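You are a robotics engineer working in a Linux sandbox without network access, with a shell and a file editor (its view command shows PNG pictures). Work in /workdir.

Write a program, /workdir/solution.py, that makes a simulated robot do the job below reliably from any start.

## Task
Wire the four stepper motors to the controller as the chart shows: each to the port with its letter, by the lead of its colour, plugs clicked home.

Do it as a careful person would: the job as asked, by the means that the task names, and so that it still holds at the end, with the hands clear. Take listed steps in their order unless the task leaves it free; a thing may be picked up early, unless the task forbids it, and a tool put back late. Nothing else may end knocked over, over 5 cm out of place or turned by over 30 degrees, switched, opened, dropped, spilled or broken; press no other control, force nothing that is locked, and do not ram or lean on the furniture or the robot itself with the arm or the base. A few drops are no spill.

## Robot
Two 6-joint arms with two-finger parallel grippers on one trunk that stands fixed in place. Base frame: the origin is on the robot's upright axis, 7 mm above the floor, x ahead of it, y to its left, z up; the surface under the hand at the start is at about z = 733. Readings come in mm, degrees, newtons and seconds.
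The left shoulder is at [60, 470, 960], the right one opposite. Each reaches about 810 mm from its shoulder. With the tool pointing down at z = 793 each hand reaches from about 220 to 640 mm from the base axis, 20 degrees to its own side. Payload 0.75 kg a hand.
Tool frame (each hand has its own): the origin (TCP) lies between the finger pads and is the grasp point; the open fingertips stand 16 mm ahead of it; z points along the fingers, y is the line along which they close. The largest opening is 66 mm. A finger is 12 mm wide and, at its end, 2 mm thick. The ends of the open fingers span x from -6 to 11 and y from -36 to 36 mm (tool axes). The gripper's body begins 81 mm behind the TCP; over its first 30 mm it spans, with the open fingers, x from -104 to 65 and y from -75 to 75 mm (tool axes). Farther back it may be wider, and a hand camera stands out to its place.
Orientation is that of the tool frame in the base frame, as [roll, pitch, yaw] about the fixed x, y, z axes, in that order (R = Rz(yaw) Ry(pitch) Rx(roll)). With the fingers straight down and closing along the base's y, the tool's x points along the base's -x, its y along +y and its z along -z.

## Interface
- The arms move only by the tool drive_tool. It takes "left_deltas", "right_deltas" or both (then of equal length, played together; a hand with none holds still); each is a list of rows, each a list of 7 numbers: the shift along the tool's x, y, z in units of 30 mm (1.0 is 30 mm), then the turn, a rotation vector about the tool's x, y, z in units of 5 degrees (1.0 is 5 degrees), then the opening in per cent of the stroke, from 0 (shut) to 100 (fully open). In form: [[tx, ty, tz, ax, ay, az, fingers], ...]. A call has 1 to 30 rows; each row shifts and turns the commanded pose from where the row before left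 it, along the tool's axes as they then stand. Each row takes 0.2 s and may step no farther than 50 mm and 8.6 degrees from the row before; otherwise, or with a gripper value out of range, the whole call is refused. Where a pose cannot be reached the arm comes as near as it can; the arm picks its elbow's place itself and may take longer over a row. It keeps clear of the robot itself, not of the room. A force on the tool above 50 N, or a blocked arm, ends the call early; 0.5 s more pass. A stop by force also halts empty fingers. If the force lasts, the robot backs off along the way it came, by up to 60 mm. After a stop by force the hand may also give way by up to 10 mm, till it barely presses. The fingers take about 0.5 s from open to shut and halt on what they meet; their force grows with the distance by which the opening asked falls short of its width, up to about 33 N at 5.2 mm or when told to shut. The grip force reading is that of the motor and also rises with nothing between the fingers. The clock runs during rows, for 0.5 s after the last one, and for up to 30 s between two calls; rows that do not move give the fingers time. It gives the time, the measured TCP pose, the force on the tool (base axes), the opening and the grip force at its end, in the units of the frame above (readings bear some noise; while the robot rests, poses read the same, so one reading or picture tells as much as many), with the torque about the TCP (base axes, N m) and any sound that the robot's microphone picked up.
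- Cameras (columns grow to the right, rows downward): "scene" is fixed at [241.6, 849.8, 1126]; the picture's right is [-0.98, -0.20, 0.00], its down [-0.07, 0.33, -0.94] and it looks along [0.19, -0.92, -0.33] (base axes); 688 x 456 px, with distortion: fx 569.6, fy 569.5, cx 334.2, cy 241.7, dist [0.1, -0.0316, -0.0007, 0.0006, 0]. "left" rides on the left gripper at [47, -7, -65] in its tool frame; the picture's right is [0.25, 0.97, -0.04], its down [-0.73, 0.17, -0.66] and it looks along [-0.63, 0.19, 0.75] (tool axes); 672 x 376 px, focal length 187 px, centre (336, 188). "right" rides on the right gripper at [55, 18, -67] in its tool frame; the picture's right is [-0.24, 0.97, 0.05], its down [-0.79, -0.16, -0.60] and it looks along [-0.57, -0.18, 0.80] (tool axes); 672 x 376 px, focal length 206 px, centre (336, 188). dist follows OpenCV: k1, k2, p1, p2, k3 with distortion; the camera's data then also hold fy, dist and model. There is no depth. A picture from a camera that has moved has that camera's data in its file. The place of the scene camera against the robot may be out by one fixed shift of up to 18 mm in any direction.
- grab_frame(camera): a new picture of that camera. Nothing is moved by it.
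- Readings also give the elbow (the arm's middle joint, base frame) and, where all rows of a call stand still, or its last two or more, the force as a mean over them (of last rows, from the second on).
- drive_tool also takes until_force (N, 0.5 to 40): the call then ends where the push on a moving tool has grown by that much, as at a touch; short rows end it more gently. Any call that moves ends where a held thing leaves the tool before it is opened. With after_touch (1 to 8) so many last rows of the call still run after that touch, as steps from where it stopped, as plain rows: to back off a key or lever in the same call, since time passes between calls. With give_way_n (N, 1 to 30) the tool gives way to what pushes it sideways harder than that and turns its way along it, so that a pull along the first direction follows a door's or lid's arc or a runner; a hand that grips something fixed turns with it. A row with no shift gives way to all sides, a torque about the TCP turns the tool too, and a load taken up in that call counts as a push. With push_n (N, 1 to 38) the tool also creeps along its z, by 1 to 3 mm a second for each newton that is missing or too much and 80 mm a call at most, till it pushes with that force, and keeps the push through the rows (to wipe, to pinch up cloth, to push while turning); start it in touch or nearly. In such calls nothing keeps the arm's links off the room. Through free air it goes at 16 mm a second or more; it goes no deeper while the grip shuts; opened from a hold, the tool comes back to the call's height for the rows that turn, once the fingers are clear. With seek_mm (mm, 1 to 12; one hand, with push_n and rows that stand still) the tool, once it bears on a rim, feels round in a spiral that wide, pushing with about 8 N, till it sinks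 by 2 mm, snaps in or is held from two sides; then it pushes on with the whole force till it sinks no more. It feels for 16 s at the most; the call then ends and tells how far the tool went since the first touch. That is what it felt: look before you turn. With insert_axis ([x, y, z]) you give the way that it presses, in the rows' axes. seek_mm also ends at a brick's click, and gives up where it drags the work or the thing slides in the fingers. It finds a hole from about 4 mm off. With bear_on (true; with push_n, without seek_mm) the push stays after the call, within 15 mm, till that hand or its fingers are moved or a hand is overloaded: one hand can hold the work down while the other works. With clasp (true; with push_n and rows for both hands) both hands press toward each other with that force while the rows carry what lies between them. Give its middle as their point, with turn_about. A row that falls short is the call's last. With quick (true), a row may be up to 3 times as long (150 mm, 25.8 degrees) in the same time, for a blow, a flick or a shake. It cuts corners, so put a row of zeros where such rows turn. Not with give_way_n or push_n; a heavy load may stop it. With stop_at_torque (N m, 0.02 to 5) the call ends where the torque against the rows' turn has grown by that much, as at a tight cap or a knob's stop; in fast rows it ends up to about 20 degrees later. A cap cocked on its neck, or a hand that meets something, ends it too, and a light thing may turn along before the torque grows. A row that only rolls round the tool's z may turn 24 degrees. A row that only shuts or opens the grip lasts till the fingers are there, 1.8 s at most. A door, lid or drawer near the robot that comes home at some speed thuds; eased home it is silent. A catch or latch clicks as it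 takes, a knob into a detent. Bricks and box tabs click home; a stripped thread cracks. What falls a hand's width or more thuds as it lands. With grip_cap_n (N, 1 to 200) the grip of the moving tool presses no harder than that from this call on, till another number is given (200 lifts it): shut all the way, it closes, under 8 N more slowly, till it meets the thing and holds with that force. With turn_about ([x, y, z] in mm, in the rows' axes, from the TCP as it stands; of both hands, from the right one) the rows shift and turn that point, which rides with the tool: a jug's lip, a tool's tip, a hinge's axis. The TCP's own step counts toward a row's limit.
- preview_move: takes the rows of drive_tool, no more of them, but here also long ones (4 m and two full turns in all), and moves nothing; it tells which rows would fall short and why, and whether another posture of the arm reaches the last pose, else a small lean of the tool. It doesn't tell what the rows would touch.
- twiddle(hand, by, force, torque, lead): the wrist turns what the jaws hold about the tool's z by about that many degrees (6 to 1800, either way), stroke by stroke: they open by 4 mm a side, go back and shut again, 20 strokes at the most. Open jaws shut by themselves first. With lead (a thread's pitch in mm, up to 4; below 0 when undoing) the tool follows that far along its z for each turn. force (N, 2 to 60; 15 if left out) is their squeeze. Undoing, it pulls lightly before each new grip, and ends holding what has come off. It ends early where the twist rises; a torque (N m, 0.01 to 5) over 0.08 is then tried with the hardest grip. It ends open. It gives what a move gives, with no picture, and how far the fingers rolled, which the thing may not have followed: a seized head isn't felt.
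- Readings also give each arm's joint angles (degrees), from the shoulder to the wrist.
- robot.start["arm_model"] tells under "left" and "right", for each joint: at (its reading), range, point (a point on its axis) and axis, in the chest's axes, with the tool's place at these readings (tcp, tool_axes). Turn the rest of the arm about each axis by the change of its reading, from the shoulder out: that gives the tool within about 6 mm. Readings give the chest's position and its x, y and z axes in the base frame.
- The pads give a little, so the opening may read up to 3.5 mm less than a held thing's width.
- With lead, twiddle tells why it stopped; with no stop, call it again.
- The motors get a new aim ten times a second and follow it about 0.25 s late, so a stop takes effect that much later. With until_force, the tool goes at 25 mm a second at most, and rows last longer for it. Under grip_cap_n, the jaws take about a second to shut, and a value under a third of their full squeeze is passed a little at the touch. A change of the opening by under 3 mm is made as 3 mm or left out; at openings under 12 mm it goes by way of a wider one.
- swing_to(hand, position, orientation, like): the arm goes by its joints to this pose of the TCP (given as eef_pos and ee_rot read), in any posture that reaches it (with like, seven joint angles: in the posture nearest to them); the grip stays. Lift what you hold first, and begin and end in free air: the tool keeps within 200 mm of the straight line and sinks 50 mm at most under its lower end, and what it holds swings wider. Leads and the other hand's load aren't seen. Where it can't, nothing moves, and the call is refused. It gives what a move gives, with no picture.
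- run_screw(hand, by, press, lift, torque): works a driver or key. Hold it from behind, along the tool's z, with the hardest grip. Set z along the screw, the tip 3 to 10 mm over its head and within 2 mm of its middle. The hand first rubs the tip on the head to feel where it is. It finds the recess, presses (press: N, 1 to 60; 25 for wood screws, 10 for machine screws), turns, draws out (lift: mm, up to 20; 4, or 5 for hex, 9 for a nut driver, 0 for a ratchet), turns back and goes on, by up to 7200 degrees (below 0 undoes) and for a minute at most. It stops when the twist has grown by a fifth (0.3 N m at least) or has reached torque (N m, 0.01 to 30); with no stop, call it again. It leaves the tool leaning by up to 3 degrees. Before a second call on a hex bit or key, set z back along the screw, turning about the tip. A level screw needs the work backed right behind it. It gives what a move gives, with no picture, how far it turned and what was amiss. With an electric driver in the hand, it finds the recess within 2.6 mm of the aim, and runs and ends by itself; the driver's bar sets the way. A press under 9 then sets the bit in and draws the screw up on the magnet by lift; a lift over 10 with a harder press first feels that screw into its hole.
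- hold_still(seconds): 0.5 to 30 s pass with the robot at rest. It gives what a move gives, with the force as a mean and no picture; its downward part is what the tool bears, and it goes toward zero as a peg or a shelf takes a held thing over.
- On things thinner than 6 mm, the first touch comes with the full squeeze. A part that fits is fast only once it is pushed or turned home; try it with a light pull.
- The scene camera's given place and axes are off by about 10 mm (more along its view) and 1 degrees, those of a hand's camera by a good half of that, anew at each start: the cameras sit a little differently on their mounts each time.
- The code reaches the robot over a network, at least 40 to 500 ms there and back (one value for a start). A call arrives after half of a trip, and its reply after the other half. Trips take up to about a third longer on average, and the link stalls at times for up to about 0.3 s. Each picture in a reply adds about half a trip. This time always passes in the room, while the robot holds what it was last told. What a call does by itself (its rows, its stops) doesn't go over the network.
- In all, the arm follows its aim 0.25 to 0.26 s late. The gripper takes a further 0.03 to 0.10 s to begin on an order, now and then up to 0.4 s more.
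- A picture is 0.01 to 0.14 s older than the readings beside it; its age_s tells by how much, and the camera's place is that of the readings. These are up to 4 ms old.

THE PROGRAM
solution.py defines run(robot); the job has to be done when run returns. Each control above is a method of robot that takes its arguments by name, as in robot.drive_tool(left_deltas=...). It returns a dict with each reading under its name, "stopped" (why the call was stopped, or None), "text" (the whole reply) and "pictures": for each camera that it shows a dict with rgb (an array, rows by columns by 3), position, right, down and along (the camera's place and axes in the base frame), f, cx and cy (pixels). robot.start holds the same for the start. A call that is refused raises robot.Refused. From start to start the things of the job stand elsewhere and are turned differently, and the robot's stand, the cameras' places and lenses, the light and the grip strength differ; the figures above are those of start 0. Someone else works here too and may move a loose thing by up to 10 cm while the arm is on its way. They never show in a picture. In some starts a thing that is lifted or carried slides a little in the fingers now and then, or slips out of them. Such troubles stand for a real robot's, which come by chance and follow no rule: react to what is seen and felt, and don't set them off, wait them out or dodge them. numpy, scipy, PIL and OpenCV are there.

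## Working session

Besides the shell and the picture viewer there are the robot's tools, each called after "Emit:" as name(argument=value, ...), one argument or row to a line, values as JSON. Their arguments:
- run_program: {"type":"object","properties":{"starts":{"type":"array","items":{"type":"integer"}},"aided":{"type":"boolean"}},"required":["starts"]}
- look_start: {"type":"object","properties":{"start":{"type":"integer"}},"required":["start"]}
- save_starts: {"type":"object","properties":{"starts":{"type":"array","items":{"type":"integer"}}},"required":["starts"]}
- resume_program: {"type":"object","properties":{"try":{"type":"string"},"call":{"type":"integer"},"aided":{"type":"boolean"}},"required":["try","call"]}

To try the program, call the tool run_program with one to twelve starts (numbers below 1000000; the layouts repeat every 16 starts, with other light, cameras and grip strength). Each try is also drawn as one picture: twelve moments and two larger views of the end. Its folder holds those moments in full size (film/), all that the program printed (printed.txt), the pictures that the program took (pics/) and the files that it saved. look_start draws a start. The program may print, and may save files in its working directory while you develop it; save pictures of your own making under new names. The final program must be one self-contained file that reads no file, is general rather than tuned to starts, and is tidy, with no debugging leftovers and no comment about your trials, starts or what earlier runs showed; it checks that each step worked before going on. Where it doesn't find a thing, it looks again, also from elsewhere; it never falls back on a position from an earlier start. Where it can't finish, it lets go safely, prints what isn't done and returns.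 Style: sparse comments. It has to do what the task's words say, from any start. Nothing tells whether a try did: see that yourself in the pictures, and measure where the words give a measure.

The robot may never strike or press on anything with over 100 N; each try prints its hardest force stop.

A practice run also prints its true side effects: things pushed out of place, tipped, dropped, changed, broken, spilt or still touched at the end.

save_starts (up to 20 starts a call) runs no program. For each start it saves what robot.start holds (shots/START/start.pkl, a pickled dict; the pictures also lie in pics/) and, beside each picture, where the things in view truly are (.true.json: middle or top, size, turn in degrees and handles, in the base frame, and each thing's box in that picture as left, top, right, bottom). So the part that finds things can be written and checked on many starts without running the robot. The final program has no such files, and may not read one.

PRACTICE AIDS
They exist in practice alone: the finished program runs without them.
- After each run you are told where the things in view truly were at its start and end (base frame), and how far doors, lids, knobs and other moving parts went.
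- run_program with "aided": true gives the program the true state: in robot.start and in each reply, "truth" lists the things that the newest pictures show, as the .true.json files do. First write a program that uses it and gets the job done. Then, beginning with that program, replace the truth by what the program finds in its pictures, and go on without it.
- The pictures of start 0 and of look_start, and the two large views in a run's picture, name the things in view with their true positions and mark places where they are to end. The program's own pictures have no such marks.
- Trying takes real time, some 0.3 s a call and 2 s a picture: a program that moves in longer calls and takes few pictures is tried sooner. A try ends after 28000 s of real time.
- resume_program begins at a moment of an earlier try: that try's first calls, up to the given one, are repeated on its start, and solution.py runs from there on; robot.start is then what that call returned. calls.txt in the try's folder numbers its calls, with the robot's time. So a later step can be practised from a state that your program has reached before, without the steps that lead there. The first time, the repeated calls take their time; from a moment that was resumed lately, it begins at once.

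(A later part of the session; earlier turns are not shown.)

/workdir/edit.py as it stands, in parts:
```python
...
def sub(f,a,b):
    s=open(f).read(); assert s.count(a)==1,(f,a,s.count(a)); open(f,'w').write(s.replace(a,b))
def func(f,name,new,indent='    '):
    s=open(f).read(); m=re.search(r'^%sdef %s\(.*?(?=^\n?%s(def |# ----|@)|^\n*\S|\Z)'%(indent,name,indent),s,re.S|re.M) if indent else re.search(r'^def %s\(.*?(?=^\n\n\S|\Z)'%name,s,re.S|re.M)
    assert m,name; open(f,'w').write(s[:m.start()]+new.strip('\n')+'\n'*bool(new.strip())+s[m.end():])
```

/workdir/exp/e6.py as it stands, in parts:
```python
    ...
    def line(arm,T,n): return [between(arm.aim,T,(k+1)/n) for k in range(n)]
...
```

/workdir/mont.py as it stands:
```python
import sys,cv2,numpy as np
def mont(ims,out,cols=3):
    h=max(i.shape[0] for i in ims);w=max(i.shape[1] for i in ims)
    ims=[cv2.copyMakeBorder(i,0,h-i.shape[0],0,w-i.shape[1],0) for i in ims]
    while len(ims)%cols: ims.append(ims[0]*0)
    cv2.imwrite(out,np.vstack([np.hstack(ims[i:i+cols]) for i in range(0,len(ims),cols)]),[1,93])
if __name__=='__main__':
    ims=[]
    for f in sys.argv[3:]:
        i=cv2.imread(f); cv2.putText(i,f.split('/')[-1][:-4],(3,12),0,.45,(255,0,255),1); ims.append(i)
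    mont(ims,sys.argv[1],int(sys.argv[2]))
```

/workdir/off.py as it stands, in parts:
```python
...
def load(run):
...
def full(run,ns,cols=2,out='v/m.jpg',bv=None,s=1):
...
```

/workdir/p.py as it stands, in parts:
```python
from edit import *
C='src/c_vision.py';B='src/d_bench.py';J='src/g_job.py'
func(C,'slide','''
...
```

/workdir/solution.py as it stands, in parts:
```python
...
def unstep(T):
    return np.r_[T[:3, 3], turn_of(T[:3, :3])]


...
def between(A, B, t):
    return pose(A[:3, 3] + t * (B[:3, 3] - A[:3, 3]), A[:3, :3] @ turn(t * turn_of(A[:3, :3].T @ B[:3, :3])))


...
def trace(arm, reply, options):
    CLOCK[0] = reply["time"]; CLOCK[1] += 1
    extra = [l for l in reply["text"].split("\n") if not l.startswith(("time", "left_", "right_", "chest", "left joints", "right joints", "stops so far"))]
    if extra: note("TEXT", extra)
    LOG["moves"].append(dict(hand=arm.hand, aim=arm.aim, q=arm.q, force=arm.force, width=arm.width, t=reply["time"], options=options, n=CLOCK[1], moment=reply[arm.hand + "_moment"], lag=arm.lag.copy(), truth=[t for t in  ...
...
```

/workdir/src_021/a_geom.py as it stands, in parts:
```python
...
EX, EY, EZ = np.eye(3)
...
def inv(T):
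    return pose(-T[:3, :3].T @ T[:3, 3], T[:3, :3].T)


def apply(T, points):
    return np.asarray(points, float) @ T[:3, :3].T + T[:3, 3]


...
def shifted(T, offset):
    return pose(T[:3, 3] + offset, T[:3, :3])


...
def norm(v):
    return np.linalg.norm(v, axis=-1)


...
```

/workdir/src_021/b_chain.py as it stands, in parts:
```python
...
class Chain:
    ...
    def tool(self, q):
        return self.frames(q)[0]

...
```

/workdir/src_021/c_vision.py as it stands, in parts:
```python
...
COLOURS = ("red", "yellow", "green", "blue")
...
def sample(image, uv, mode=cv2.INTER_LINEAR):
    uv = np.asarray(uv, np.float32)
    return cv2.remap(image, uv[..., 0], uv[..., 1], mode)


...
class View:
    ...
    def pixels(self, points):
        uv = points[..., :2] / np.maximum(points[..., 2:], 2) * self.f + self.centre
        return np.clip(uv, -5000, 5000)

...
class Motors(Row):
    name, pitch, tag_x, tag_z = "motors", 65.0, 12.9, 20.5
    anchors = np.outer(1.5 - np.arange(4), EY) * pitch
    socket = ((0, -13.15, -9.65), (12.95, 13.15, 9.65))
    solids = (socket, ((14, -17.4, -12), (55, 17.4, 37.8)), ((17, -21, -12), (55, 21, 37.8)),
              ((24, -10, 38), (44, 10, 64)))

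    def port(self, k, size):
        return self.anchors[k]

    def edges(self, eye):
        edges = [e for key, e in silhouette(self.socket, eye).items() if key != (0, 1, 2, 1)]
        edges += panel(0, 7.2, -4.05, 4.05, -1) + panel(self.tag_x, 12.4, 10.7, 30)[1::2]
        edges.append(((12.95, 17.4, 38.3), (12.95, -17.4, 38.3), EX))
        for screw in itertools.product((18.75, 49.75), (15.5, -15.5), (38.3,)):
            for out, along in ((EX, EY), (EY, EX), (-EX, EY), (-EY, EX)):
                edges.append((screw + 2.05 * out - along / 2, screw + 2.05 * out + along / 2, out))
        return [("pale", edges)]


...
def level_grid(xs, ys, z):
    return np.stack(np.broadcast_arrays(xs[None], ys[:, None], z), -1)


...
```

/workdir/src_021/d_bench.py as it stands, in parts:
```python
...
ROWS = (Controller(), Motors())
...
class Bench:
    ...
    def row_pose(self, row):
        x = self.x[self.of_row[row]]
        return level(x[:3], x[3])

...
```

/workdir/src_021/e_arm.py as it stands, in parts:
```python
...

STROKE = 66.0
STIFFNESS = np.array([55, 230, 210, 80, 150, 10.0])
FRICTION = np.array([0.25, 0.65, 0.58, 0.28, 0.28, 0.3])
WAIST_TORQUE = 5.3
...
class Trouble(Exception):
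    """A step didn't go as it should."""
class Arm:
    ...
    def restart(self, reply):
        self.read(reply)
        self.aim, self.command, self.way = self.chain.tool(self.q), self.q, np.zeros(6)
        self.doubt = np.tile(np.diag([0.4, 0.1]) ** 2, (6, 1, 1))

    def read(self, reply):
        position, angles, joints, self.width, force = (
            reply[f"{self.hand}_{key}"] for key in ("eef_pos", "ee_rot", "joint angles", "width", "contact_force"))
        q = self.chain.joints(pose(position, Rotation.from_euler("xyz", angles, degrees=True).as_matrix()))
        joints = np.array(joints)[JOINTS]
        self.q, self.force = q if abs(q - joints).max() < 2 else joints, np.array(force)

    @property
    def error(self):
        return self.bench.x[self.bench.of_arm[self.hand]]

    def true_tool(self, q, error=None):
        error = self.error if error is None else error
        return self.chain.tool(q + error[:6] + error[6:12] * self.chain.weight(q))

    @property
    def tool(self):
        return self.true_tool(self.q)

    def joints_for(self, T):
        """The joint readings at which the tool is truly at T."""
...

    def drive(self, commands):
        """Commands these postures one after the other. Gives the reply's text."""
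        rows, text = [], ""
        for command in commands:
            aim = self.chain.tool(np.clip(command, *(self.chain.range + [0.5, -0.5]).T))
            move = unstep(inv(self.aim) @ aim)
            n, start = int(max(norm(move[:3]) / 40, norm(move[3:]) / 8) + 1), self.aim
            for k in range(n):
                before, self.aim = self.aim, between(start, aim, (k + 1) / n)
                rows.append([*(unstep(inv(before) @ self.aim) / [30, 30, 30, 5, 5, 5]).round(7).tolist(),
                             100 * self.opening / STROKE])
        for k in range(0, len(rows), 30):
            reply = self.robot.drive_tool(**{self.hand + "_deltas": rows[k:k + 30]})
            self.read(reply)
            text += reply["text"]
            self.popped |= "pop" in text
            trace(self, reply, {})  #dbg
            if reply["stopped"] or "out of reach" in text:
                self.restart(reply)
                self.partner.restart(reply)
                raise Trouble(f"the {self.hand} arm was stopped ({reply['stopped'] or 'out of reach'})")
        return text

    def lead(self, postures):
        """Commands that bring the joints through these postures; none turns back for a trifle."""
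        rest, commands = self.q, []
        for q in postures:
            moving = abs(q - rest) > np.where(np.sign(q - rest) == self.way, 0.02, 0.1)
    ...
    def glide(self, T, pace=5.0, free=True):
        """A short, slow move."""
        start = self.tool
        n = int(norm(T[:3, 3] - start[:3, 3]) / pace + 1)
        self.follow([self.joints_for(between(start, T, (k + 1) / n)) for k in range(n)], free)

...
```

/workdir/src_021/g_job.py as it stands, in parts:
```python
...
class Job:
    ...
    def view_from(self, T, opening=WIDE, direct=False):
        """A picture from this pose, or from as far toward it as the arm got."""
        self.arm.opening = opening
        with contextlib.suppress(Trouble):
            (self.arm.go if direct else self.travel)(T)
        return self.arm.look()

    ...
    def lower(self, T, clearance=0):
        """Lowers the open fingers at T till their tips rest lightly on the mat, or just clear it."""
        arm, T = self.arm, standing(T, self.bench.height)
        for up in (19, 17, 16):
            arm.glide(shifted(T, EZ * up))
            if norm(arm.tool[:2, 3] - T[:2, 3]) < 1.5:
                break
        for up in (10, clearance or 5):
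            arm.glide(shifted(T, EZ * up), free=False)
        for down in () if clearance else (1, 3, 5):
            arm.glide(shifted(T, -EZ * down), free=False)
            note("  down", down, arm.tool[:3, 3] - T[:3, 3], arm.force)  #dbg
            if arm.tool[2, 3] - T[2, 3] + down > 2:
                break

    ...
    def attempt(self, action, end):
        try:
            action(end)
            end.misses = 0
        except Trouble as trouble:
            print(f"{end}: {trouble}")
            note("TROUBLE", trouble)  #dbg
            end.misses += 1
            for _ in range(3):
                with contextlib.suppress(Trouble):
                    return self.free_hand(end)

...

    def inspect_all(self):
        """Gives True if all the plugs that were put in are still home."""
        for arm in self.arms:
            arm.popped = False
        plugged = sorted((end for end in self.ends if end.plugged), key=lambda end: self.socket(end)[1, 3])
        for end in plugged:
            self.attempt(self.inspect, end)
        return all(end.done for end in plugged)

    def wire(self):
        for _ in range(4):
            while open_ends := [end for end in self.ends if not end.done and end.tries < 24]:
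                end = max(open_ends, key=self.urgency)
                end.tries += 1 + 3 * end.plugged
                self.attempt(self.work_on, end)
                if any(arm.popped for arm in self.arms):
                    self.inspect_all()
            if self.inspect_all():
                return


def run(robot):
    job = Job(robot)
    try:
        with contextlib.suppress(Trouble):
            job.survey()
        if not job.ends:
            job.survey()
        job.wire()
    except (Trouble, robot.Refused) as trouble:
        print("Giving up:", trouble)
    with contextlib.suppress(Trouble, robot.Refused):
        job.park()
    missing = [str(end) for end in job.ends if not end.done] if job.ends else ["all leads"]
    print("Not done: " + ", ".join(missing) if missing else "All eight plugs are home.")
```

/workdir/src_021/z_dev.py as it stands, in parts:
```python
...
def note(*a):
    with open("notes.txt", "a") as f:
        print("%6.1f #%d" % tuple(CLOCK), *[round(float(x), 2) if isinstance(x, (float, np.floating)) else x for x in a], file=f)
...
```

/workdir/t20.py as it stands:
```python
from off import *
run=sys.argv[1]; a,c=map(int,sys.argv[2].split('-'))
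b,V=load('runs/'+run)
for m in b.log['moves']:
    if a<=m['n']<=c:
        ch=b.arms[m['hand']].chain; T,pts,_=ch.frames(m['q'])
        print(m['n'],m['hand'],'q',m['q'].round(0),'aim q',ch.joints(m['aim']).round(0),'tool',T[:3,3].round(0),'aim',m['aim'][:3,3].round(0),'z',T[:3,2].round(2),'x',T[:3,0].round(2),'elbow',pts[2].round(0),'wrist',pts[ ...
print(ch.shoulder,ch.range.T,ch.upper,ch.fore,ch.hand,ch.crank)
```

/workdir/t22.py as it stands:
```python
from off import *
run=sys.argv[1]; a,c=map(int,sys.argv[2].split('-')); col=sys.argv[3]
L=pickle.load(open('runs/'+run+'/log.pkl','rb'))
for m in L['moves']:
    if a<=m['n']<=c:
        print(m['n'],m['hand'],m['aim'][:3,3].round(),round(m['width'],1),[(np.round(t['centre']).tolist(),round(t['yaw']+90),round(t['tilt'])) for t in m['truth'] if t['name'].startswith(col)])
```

View /workdir/runs/021_start27/film.png

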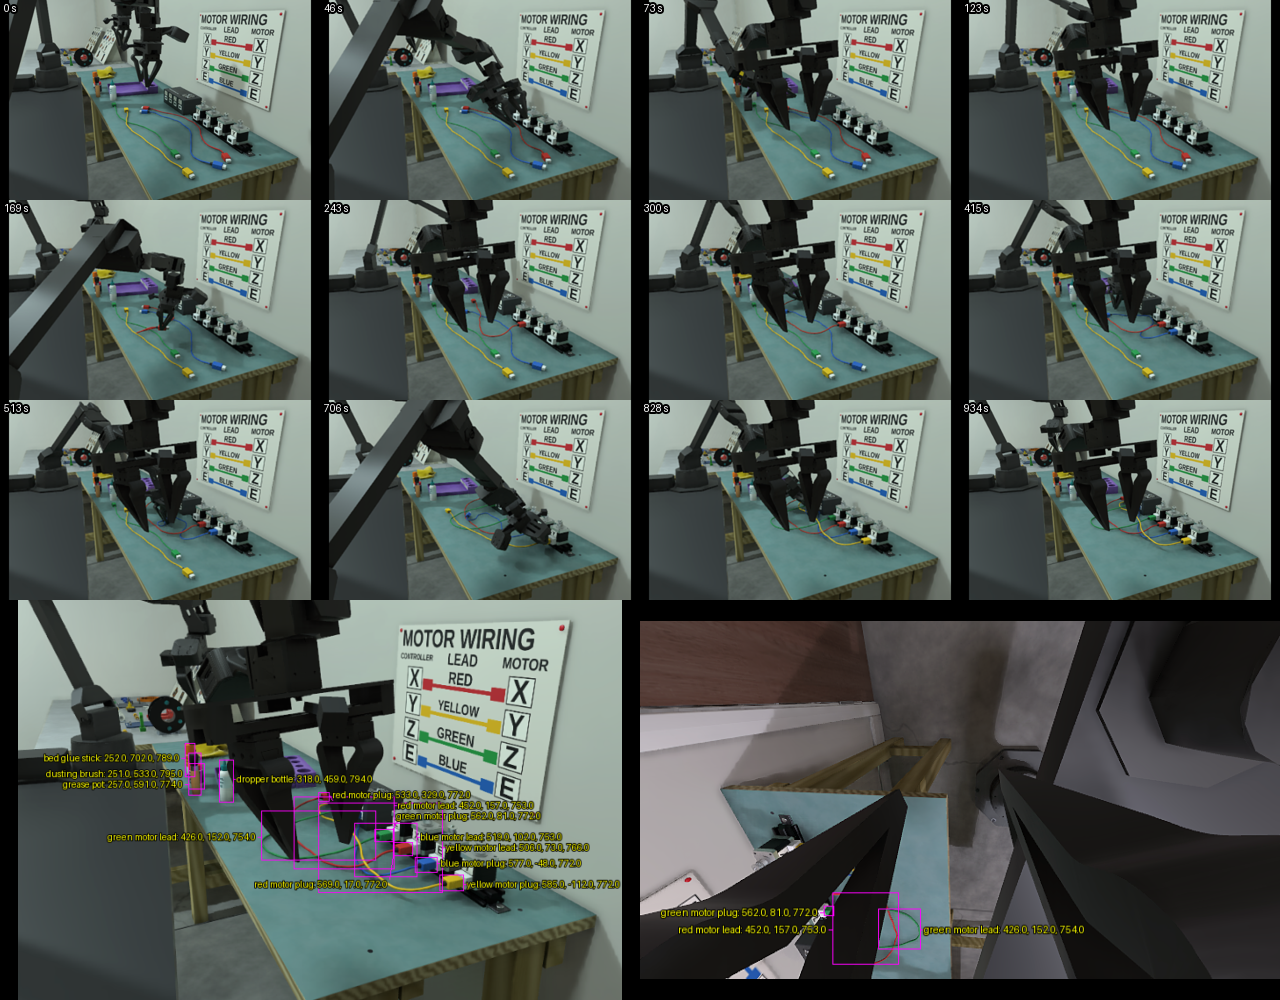

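```bash
cd /workdir && sed -n 90,118p runs/021_start21/notes.txt | cut -c1-150; python3 t20.py 021_start21 66-78 | cut -c1-150; python3 t22.py 021_start21 69-94 red 2>&1 | cut -c1-170 | head -30; python3 - <<'E'
from off import *
b,V=load('runs/021_start21')
print([v.n for v in V if 60<v.n<180])
full('runs/021_start21',[v.n for v in V if 62<v.n<100],out='v/m.jpg')
E
```

```text
 143.6 #64   plug 9 0.43 1.0 [ 0.56  2.33  2.05 -2.86  1.17 -4.42]
 143.6 #64   plug 0 0.0 0.0 [ 0. -0.  0.  0.  0.  0.]
 143.6 #64   plug 0 0.0 0.0 [0. 0. 0. 0. 0. 0.]
 143.6 #64 WORK red lead to X of the motors [ 556.71 -304.13  748.99] -102.26 MOVE right 25
 157.8 #68   plug 39 1.0 1.0 [ 1.47 -0.45  0.42  0.59 -1.12  6.54]
 157.8 #68   plug 23 0.7 0.99 [ -1.57   9.71   0.15   4.82   2.09 -12.06]
 160.8 #70   plug 50 0.85 1.0 [ 0.46 -0.65 -0.72  0.34 -2.33  7.52]
 160.8 #70   plug 32 0.73 0.99 [ -3.73   5.86   0.56   2.34   1.64 -10.77]
 167.8 #75   down 1 [ 3.11  0.85 15.78] [-23.5  -7.7  22.9]
 169.4 #76 width 0.0 clearance 0
 169.4 #76 TROUBLE the fingers didn't get its plug alone
 185.2 #82   plug 24 1.0 1.0 [ 0.91  0.13  0.57 -1.11 -1.01  5.11]
 185.2 #82   plug 12 0.57 1.0 [ 0.42  2.85  1.34 -3.29 -1.16  7.43]
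 185.2 #82   plug 10 1.0 1.09 [ 0.3   1.22 -0.06  0.26 -0.02  6.66]
 185.2 #82   plug 8 0.67 1.0 [ 1.22 -1.34 -2.23  0.61  2.48 -0.41]
 185.2 #82 WORK red lead to X of the motors [ 556.76 -303.41  748.99] -102.88 MOVE right 25
 198.4 #86   plug 38 1.0 1.0 [ 0.25  0.72  0.42  0.59 -0.68  6.41]
 198.4 #86   plug 19 0.7 0.97 [  1.71   7.68  -1.03   4.57  -0.18 -19.89]
 201.6 #88   plug 56 0.95 1.0 [ 0.96  0.9  -0.48 -1.15 -2.13  7.34]
 201.6 #88   plug 32 0.63 1.0 [-2.41  6.41 -1.48  3.56  4.02 -3.36]
 207.6 #92   down 1 [ 0.55  0.52 16.18] [-14.1  -6.7  25.3]
 209.1 #93 width 0.0 clearance 0
 209.1 #93 TROUBLE the fingers didn't get its plug alone
 225.4 #99   plug 25 1.0 1.0 [-1.21  0.19  0.26 -2.09  2.76  6.47]
 225.4 #99   plug 8 0.4 1.0 [-0.39  2.16  1.8  -2.58 -1.83 -4.06]
 225.4 #99   plug 0 0.0 0.0 [0. 0. 0. 0. 0. 0.]
 225.4 #99   plug 0 0.0 0.0 [ 0.  0. -0.  0.  0.  0.]
 225.4 #99 WORK red lead to X of the motors [ 519.96 -299.49  748.99] -117.58 DRAG False False
 225.4 #99 drag 49.58 [ 543.83 -256.32  743.99] [ 439.91 -196.32  743.99] right -30 35
66 right q [ 9. 32. 80. 26. 62. 99.] aim q [  9.  32.  80.  25.  62. 100.] tool [ 553. -311.  886.] aim [ 556. -315.  886.] z [ 0.06  0.4  -0.92] x [0
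67 right q [ 9. 36. 84. 28. 55. 95.] aim q [ 9. 36. 84. 27. 54. 95.] tool [ 552. -311.  833.] aim [ 552. -316.  829.] z [ 0.07  0.4  -0.91] x [0.17 0.
69 right q [11. 43. 83. 30. 49. 92.] aim q [11. 43. 83. 29. 49. 92.] tool [ 559. -298.  782.] aim [ 561. -301.  781.] z [ 0.08  0.4  -0.91] x [0.15 0.
71 right q [11. 44. 83. 30. 49. 90.] aim q [10. 44. 82. 29. 49. 90.] tool [ 556. -299.  775.] aim [ 560. -306.  774.] z [ 0.06  0.4  -0.92] x [0.14 0.
72 right q [11. 44. 82. 30. 49. 90.] aim q [10. 44. 82. 29. 49. 90.] tool [ 558. -300.  774.] aim [ 561. -308.  772.] z [ 0.06  0.4  -0.91] x [0.13 0.
73 right q [10. 44. 82. 31. 49. 89.] aim q [10. 45. 83. 30. 48. 89.] tool [ 559. -300.  772.] aim [ 555. -309.  761.] z [ 0.07  0.41 -0.91] x [0.13 0.
74 right q [10. 44. 83. 31. 49. 89.] aim q [10. 46. 83. 30. 48. 90.] tool [ 559. -300.  772.] aim [ 554. -305.  756.] z [ 0.07  0.41 -0.91] x [0.13 0.
75 right q [10. 44. 82. 32. 49. 88.] aim q [10. 46. 82. 30. 47. 88.] tool [ 560. -300.  772.] aim [ 560. -304.  754.] z [ 0.08  0.41 -0.91] x [0.13 0.
76 right q [10. 45. 81. 32. 47. 88.] aim q [10. 46. 82. 30. 47. 88.] tool [ 570. -303.  772.] aim [ 560. -304.  754.] z [ 0.11  0.41 -0.91] x [0.13 0.
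77 right q [10. 45. 82. 31. 49. 88.] aim q [10. 46. 82. 30. 47. 88.] tool [ 560. -301.  772.] aim [ 560. -304.  754.] z [ 0.07  0.41 -0.91] x [0.12 0.
78 right q [ 9. 40. 82. 29. 54. 90.] aim q [ 9. 39. 83. 28. 54. 91.] tool [ 557. -311.  808.] aim [ 559. -318.  818.] z [ 0.05  0.41 -0.91] x [0.13 0.
[  60. -470.  960.] [[-175. -104.    2. -175. -105. -175.]
 [ 175.   70.  178.  175.  126.  175.]] 305.88576299004177 300.00028333319955 199.74856695355794 11.220234213099129
69 right [ 561. -301.  781.] 27.2 [([507.0, 180.0, 750.0], 76, 90), ([560.0, -295.0, 750.0], 257, 90)]
71 right [ 560. -306.  774.] 27.2 [([507.0, 180.0, 750.0], 76, 90), ([560.0, -295.0, 750.0], 257, 90)]
72 right [ 561. -308.  772.] 27.2 [([507.0, 180.0, 750.0], 76, 90), ([560.0, -295.0, 750.0], 257, 90)]
73 right [ 555. -309.  761.] 26.4 [([507.0, 180.0, 750.0], 76, 90), ([560.0, -295.0, 750.0], 257, 90)]
74 right [ 554. -305.  756.] 26.4 [([507.0, 180.0, 750.0], 76, 90), ([560.0, -295.0, 750.0], 257, 90)]
75 right [ 560. -304.  754.] 24.8 [([507.0, 180.0, 750.0], 76, 90), ([560.0, -295.0, 750.0], 257, 90)]
76 right [ 560. -304.  754.] 0.0 [([507.0, 180.0, 750.0], 76, 90), ([560.0, -295.0, 750.0], 257, 90)]
77 right [ 560. -304.  754.] 24.0 [([507.0, 180.0, 750.0], 76, 90), ([560.0, -295.0, 750.0], 257, 90)]
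78 right [ 559. -318.  818.] 27.2 [([507.0, 180.0, 750.0], 76, 90), ([560.0, -295.0, 750.0], 257, 90)]
79 right [ 562. -318.  903.] 44.0 [([507.0, 180.0, 750.0], 76, 90), ([560.0, -295.0, 750.0], 257, 90)]
80 right [ 546. -242.  898.] 44.0 [([507.0, 180.0, 750.0], 76, 90), ([560.0, -295.0, 750.0], 257, 90)]
81 right [ 546. -242.  898.] 44.0 [([507.0, 180.0, 750.0], 76, 90), ([560.0, -295.0, 750.0], 257, 90)]
83 right [ 555. -318.  897.] 44.0 [([507.0, 180.0, 750.0], 76, 90), ([560.0, -295.0, 750.0], 257, 90)]
84 right [ 555. -318.  897.] 44.0 [([507.0, 180.0, 750.0], 76, 90), ([560.0, -295.0, 750.0], 257, 90)]
85 right [ 553. -317.  832.] 44.0 [([507.0, 180.0, 750.0], 76, 90), ([560.0, -295.0, 750.0], 257, 90)]
87 right [ 560. -303.  780.] 27.2 [([507.0, 180.0, 750.0], 76, 90), ([560.0, -295.0, 750.0], 257, 90)]
89 right [ 559. -306.  774.] 27.2 [([507.0, 180.0, 750.0], 76, 90), ([560.0, -295.0, 750.0], 257, 90)]
90 right [ 560. -307.  765.] 25.6 [([507.0, 180.0, 750.0], 76, 90), ([560.0, -295.0, 750.0], 257, 90)]
91 right [ 555. -308.  756.] 25.6 [([507.0, 180.0, 750.0], 76, 90), ([560.0, -295.0, 750.0], 257, 90)]
92 right [ 554. -305.  750.] 24.8 [([507.0, 180.0, 750.0], 76, 90), ([560.0, -295.0, 750.0], 257, 90)]
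93 right [ 554. -305.  750.] 0.0 [([507.0, 180.0, 750.0], 76, 90), ([552.0, -295.0, 750.0], 251, 90)]
94 right [ 554. -305.  750.] 26.0 [([507.0, 180.0, 750.0], 76, 90), ([526.0, -292.0, 750.0], 243, 90)]
[61, 64, 68, 70, 82, 86, 88, 99, 117, 120, 122, 130, 135, 151, 155, 157, 159, 161, 163, 165, 168, 170, 172, 175]
```

View /workdir/v/m.jpg

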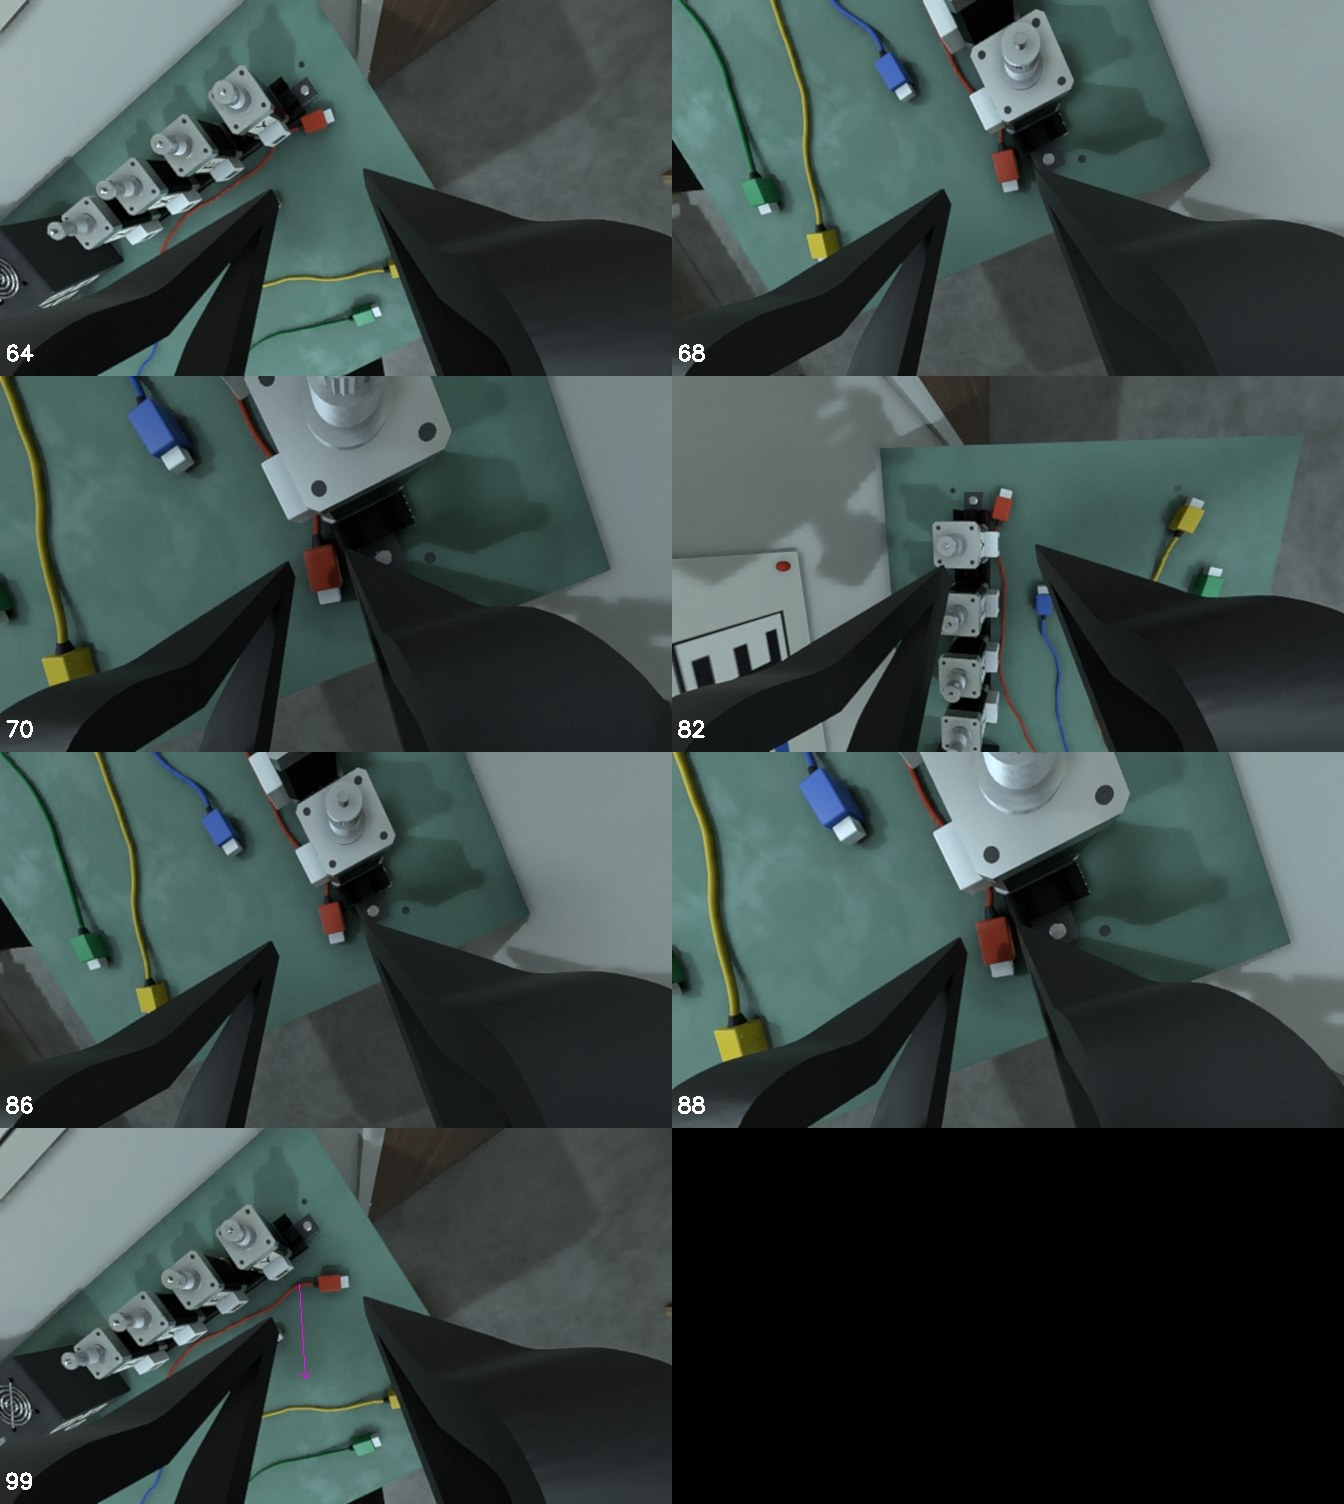

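```bash
cd /workdir && python3 - <<'E'
from off import *
ims=[]
for run,n in (('021_start21',82),('020_start16',523),('020_start16',648)):
  b,V=load('runs/'+run); v=[v for v in V if v.n==n][0]
  for z in (-12,-25):
    row=ROWS[n!=648]
    g=apply(b.row_pose(row),level_grid(np.arange(100,-20,-.33),np.arange(200,-200,-.33),z)).transpose(1,0,2)
    im=np.ascontiguousarray(np.uint8(np.clip(255*(sample(v.rgb,v.pixels(apply(inv(v.cam),g)))/255)**.6,0,255))[...,::-1])
    for y in range(-180,200,20): cv2.line(im,(int((200-y)/.33),0),(int((200-y)/.33),12),(0,0,255),1); cv2.putText(im,str(y),(int((200-y)/.33)-10,24),0,.35,(0,0,255))
    for x in range(0,100,20): cv2.line(im,(0,int((100-x)/.33)),(12,int((100-x)/.33)),(0,0,255),1); cv2.putText(im,str(x),(14,int((100-x)/.33)+4),0,.35,(0,0,255))
    ims.append(im)
cv2.imwrite('v/m.jpg',np.vstack([ims[0],ims[1],ims[3]]))
E
```

```text
(no output)
```

View /workdir/v/m.jpg

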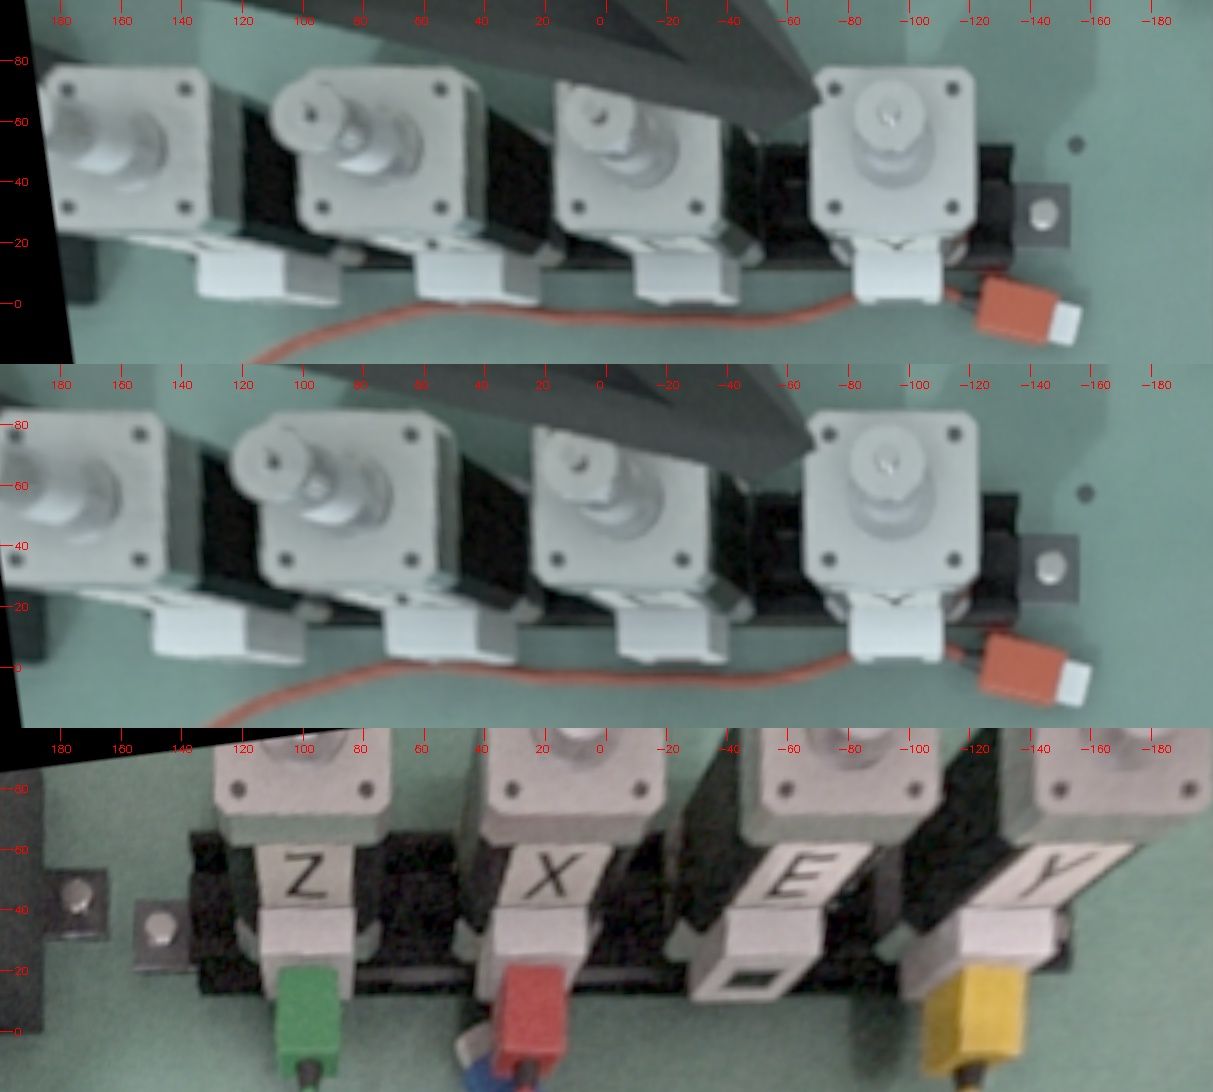

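```bash
cd /workdir && python3 - <<'E'
from edit import *
sub('src/c_vision.py','((24, -10, 38), (44, 10, 64)))','((24, -10, 38), (44, 10, 64)), ((12, -39, -29), (56, 39, -13)))')
sub('src/g_job.py','''            arm.glide(shifted(T, EZ * up), free=False)
        for down in''','''            arm.glide(shifted(T, EZ * up), free=False)
            note("  up", up, arm.tool[:3, 3] - T[:3, 3], arm.force)  #dbg
        if arm.tool[2, 3] - T[2, 3] > 11.5:
            raise Trouble("something is in the fingers' way")
        for down in''')
E
grep -h "  down 1 " runs/01[78]*/notes.txt runs/02[01]*/notes.txt | sed 's/.*down 1 \[//; s/\].*//' | awk '{print int($3+10.5)-10}' | sort -n | uniq -c | tr '\n' ';'; echo; grep -n "held\|PROBE\|REGRASP\|INSERT\|WORK" runs/021_start27/notes.txt | cut -c1-130
```

```text
      7 -2;     64 -1;    107 0;     51 1;     14 2;      2 3;      1 5;      1 6;      2 16;
123: 138.0 #63 WORK red lead to X of the motors [ 547.01 -171.95  749.13] -99.48 MOVE right 10
135: 183.2 #85 WORK red lead to X of the motors [429.63 -37.05 749.13] -38.53 PLUG left 45
148: 202.6 #98 held [ 1.08  0.09  1.84 -0.01  6.19  0.57]
157: 209.6 #103 held [-0.73  0.96  1.26  0.05  1.26  0.21]
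167: 221.2 #112 PROBE 0 [0.  0.4] [ 0.13 -0.57  0.22] [3.93 0.76 0.05]
171: 226.5 #115 INSERT True 7.75 [ 53.38  68.48  42.17 -51.53  54.67 -91.69]
186: 239.4 #124 WORK red lead to X of the controller [490.01 379.63 749.13] 91.98 MOVE left 20
203: 267.4 #146 WORK red lead to X of the controller [455.51 337.9  749.13] 61.32 PLUG left 40
219: 281.5 #159 held [-0.38  0.83 -1.27  0.02  7.91  0.23]
220: 281.5 #159 REGRASP
232: 291.1 #168 held [ 1.57  0.48 -1.71  0.11 -2.86  0.12]
241: 297.8 #173 held [ 0.84 -0.06 -1.15  0.06 -3.11  0.89]
251: 309.3 #182 PROBE 0 [0.  0.4] [ 1.72 -0.12  0.27] [4.94 0.14 0.17]
255: 315.8 #185 INSERT True 9.0 [ 23.26  30.65 116.96 -94.78  16.71 -56.99]
268: 328.3 #193 WORK blue lead to E of the motors [ 512.3  -199.76  749.13] -46.84 PLUG right 40
284: 343.4 #207 held [ 0.21 -0.16 -2.12 -0.07  0.59 -0.22]
293: 349.7 #212 held [ 0.88  0.01 -1.01 -0.07 -0.05 -1.08]
303: 360.6 #221 PROBE 0 [0.  0.4] [ 2.15  0.27 -0.17] [ 6.07  0.3  -0.13]
307: 365.8 #224 INSERT True 9.36 [  47.8    56.93   60.79  -43.11   36.13 -110.41]
318: 379.2 #232 WORK blue lead to E of the controller [405.47 256.23 749.13] 154.28 DRAG False False
328: 407.0 #249 WORK blue lead to E of the controller [402.17 207.22 749.13] -178.88 DRAG False False
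336: 436.8 #266 WORK blue lead to E of the controller [453.24 117.98 749.13] -145.21 MOVE left 10
348: 474.6 #285 WORK blue lead to E of the controller [452.21 119.88 749.13] -146.65 MOVE left 10
361: 520.6 #309 WORK green lead to Z of the controller [304.93 387.33 749.13] 91.6 PLUG left 40
377: 535.7 #322 held [-0.17  0.33 -0.86  0.03 -0.33  0.05]
386: 543.5 #327 held [ 0.06  0.26 -1.06  0.06 -1.94  0.3 ]
396: 554.7 #336 PROBE 0 [0.  0.4] [ 0.26 -3.8   0.78] [ 0.91 -4.2  -1.29]
406: 569.4 #348 PROBE 1 [0.   0.25] [ 1.89  0.24 -0.65] [ 5.24  0.35 -1.01]
410: 575.9 #351 INSERT True 8.89 [ 34.62  36.78 103.21 -68.41  25.84 -73.34]
419: 589.8 #359 WORK green lead to Z of the motors [ 431.49 -136.4   749.13] -71.86 MOVE right 25
431: 616.5 #380 WORK green lead to Z of the motors [467.81 -70.37 749.13] -30.02 PLUG left 40
445: 636.0 #393 held [-0.06  0.34 -0.28  0.04 -0.33  0.13]
454: 642.3 #398 held [-0.    0.16 -0.53  0.05 -1.49  0.07]
464: 654.1 #407 PROBE 0 [0.  0.4] [ 1.4   0.59 -1.24] [ 5.96  0.53 -1.33]
468: 659.6 #410 INSERT True 8.55 [ 46.68  55.49  61.86 -38.89  47.04 -99.44]
475: 672.6 #418 WORK yellow lead to Y of the motors [ 417.79 -202.63  749.13] -72.26 PLUG right 40
490: 687.5 #432 held [-0.13 -0.55 -1.3  -0.07  0.28 -0.1 ]
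499: 694.8 #437 held [ 0.37  0.18 -1.01 -0.06  0.03 -0.35]
509: 705.8 #446 PROBE 0 [0.  0.4] [ 1.68 -0.28 -0.51] [ 5.33  0.03 -0.81]
513: 711.5 #449 INSERT True 9.06 [  41.97   49.29   76.35  -48.02   27.01 -108.92]
520: 724.3 #457 WORK yellow lead to Y of the controller [349.65 288.58 749.13] 101.81 PLUG left 40
536: 739.4 #470 held [ 0.93  0.31 -2.27  0.1  -3.36 -0.09]
545: 747.6 #475 held [ 0.16  0.23 -0.28  0.11 -3.35  0.95]
555: 759.3 #484 PROBE 0 [0.  0.4] [2.16 0.22 0.15] [5.45 0.28 0.65]
559: 765.6 #487 INSERT True 8.96 [ 29.73  32.97 110.88 -78.17  21.78 -68.62]
566: 774.0 #494 WORK blue lead to E of the controller [423.47 208.66 749.13] 64.73 PLUG left 40
578: 786.2 #504 WORK blue lead to E of the controller [419.85 209.23 749.13] 62.55 PLUG left 40
595: 796.7 #514 held [ 2.65 -0.02  0.61 -0.02 -0.21 -0.19]
604: 803.2 #519 held [ 2.14 -0.16 -1.27  0.08 -2.25  0.38]
614: 814.8 #528 PROBE 0 [0.  0.4] [ 0.85 -0.89  0.54] [ 1.33 -0.2  -0.28]
624: 829.4 #540 PROBE 1 [ 0.   -2.25] [-0.55  0.54 -3.31] [-0.22  1.66 -4.89]
634: 844.0 #552 PROBE 2 [0.25 2.5 ] [-0.25 -4.35  0.27] [-0.26 -5.02 -1.33]
644: 858.9 #564 PROBE 3 [1.  1.5] [ 1.99 -0.5   1.24] [ 3.61 -0.13  0.82]
650: 871.5 #569 INSERT True 10.33 [ 38.22  39.17  95.19 -56.67  29.48 -83.19]
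```

```bash
cd /workdir && grep -h "TEXT" runs/01[2-8]*/notes.txt runs/02*/notes.txt | sed 's/.*TEXT //; s/[0-9]\+/N/g' | cut -c1-150 | sort | uniq -c | sort -rn | head -20; python3 - <<'E'
from off import *
for run in sorted(glob.glob('runs/01[78]*')+glob.glob('runs/02*')):
    L=pickle.load(open(run+'/log.pkl','rb')); notes=open(run+'/notes.txt').read()
    W=[(int(n),c) for n,c in re.findall(r'#(\d+) WORK (\w+)',notes)]
    last={};out=[]
    for m in L['moves']:
        cur=([c for n,c in W if n<=m['n']] or [None])[-1]
        for c in COLOURS:
            P=[np.array(t['centre']) for t in m['truth'] if t['name'].startswith(c)]
            if len(P)==2:
                if c in last and c!=cur and last[c][1]>=m['n']-3:
                    d=max(min(norm(p-q) for q in last[c][0]) for p in P)
                    if d>25: out.append((m['n'],c,round(d),cur,round(m['width'])))
                last[c]=(P,m['n'])
    print(run,out)
E
grep -h " held " runs/01[78]*/notes.txt runs/02*/notes.txt | sed 's/.*held \[//; s/\]//' | awk '{d=sqrt($1*$1+$3*$3); print int(d)}' | sort -n | uniq -c | tr '\n' ';'
```

```text
    833 ['stops so far: N']
    207 ['heard: snap']
    150 ['stops so far: N, the hardest at N N']
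     54 ["left hand out of reach, approached as far as the arm can: row N (row N: the arm would meet the robot's body; short by N.N mm and N.N degrees)"]
      6 ['stopped in row N (right hand): the arm was blocked; the commanded pose is now the measured one']
      6 ['heard: pop']
      5 ['heard: snap', 'stops so far: N']
      4 ['stopped in row N (left hand): the held thing left the tool; the commanded pose is now the measured one']
      3 ['stops so far: N', 'stopped in row N (left hand): the arm was blocked; the commanded pose is now the measured one']
      3 ['stopped in row N (right hand): the force on the tool passed its limit at N N (the readings are from after the stop); the commanded pose is now the m
      2 ['stops so far: N', 'stopped in row N (right hand): the arm was blocked; the commanded pose is now the measured one']
      2 ['stopped in row N (right hand): the held thing left the tool; the commanded pose is now the measured one']
      2 ["right hand out of reach, approached as far as the arm can: row N (row N: the arm would meet the robot's body; short by N.N mm and N.N degrees)"]
      1 ['the right wrist leant on something, up to N N']
      1 ['stops so far: N, the hardest at N N', 'stopped in row N (right hand): the force on the tool passed its limit at N N (the readings are from after the
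      1 ['stopped in row N (left hand): the arm was blocked; the commanded pose is now the measured one']
      1 ['heard: snap', 'stops so far: N, the hardest at N N']
      1 ['heard: snap', 'stops so far: N', 'stopped in row N (left hand): the arm was blocked; the commanded pose is now the measured one']
      1 ['heard: snap', 'stopped in row N (right hand): the arm was blocked; the commanded pose is now the measured one']
      1 ['heard: pop, pop']
runs/017_start1 [(94, 'blue', 36, 'red', 27)]
runs/017_start12 []
runs/017_start3 [(77, 'red', 98, 'blue', 16)]
runs/017_start4 []
runs/018_start11 []
runs/018_start5 []
runs/018_start6 [(355, 'yellow', 84, 'red', 2), (371, 'yellow', 29, 'red', 12), (372, 'yellow', 59, 'red', 12)]
runs/018_start7 [(208, 'yellow', 27, 'blue', 16)]
runs/018_start8 []
runs/018_start9 []
runs/020_start10 []
runs/020_start13 []
runs/020_start14 []
runs/020_start15 []
runs/020_start16 [(74, 'red', 45, 'blue', 3), (272, 'blue', 52, 'red', 17), (273, 'blue', 148, 'red', 17), (274, 'blue', 31, 'red', 17), (536, 'yellow', 50, 'blue', 3)]
runs/020_start18 []
runs/020_start22 [(130, 'red', 29, 'blue', 2), (130, 'yellow', 29, 'blue', 2), (200, 'red', 34, 'yellow', 16), (308, 'red', 37, 'yellow', 16)]
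runs/020_start24 []
runs/021_start10 []
runs/021_start13 []
runs/021_start16 []
runs/021_start18 []
runs/021_start21 [(110, 'blue', 49, 'red', 2)]
runs/021_start27 []
    196 0;    127 1;     43 2;     10 3;      4 4;      1 10;      2 982;      2 995;      2 1078;      2 1090;      2 1138;      2 1269;
```

```bash
cd /workdir && python3 - <<'E'
from edit import *
f='src/e_arm.py'
func(f,'drive','''
    def drive(self, commands):
        """Commands these postures one after the other. Gives the replies' text."""
        aims, text = [self.aim], ""
        for command in commands:
            start, goal = aims[-1], self.chain.tool(np.clip(command, *(self.chain.range + [0.5, -0.5]).T))
            move = unstep(inv(start) @ goal)
            n = int(max(norm(move[:3]) / 40, norm(move[3:]) / 8) + 1)
            aims += [between(start, goal, (k + 1) / n) for k in range(n)]
        for part in (aims[k:k + 31] for k in range(0, len(aims) - 1, 30)):
            rows = [[*(unstep(inv(a) @ b) / ROW_UNITS).round(7).tolist(), 100 * self.opening / STROKE]
                    for a, b in zip(part, part[1:])]
            try:
                reply = self.robot.drive_tool(**{self.hand + "_deltas": rows})
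            except self.robot.Refused as refusal:
                raise Trouble(f"a move of the {self.hand} arm was refused ({refusal})") from refusal
            self.aim = part[-1]
            self.read(reply)
            text += reply["text"]
            self.popped |= "pop" in text
            trace(self, reply, {})  #dbg
            if reply["stopped"] or "out of reach" in text:
                self.restart(reply)
                self.partner.restart(reply)
                raise Trouble(f"the {self.hand} arm was stopped ({reply['stopped'] or 'out of reach'})")
        return text
''')
sub(f,'STROKE = 66.0\n','STROKE = 66.0\nROW_UNITS = np.array([30, 30, 30, 5, 5, 5.0])\n')
f='src/g_job.py'
sub(f,'return all(end.done for end in plugged)','return all(end.done for end in plugged) and not self.popped')
sub(f,'''                if any(arm.popped for arm in self.arms):''','''                if self.popped:''')
sub(f,'''    def inspect_all(self):''','''    @property
    def popped(self):
        """Whether a plug has been heard to come out."""
        return any(arm.popped for arm in self.arms)

    def inspect_all(self):''')
sub(f,'except (Trouble, robot.Refused) as trouble:','except Trouble as trouble:')
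sub(f,'with contextlib.suppress(Trouble, robot.Refused):','with contextlib.suppress(Trouble):')
E
python3 build.py final; awk 'length>120{print FILENAME": "FNR": "$0}' solution.py; python3 - <<'E'
import ast,re,collections
s=open('/workdir/solution.py').read(); t=ast.parse(s)
names=collections.Counter(re.findall(r'[A-Za-z_]\w*',s))
for n in ast.walk(t):
    for k in ([n.name] if isinstance(n,(ast.FunctionDef,ast.ClassDef)) else [n.id] if isinstance(n,ast.Name) and isinstance(n.ctx,ast.Store) else [n.attr] if isinstance(n,ast.Attribute) and isinstance(n.ctx,ast.Store) else []):
        if names[k]<2: print('unused',k,n.lineno)
for f in ast.walk(t):
    if isinstance(f,ast.FunctionDef):
        st={n.id for n in ast.walk(f) if isinstance(n,ast.Name) and isinstance(n.ctx,ast.Store)}|{a.arg for a in f.args.args}; ld={n.id for n in ast.walk(f) if isinstance(n,ast.Name) and isinstance(n.ctx,ast.Load)}
        if st-ld-{'_','self'}: print(f.name,st-ld-{'_','self'})
E
```

```text
1740 lines
solution.py: 156:         return sum(9.81e-3 * kg * np.cross(centre - points, axes)[:, 2] * (np.arange(6) < n) for kg, centre, n in masses)
solution.py: 1288:             plugs = [P for P in plugs if norm(P[:3, 3] - end.other.place[:3, 3]) > norm(P[:3, 3] - end.place[:3, 3]) / 2]
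solution.py: 1510:             for skew, arm, flip, lean in itertools.product((0, 30, -30), self.nearer_first(centre), (0, 180), (0, 20, 35)):
solution.py: 1547:         moves = [(0.7, 0, 0, 0, rock * pitch, rock * yaw) for pitch, yaw in ((1, 0), (0, 1), (-1, 0), (0, -1), (0, 0)) if rock]
unused __getitem__ 219
unused __str__ 1067
edges {'eye'}
edges {'eye'}
edges {'eye'}
port {'size'}
expect {'row'}
feel_for_mouth {'n'}
```

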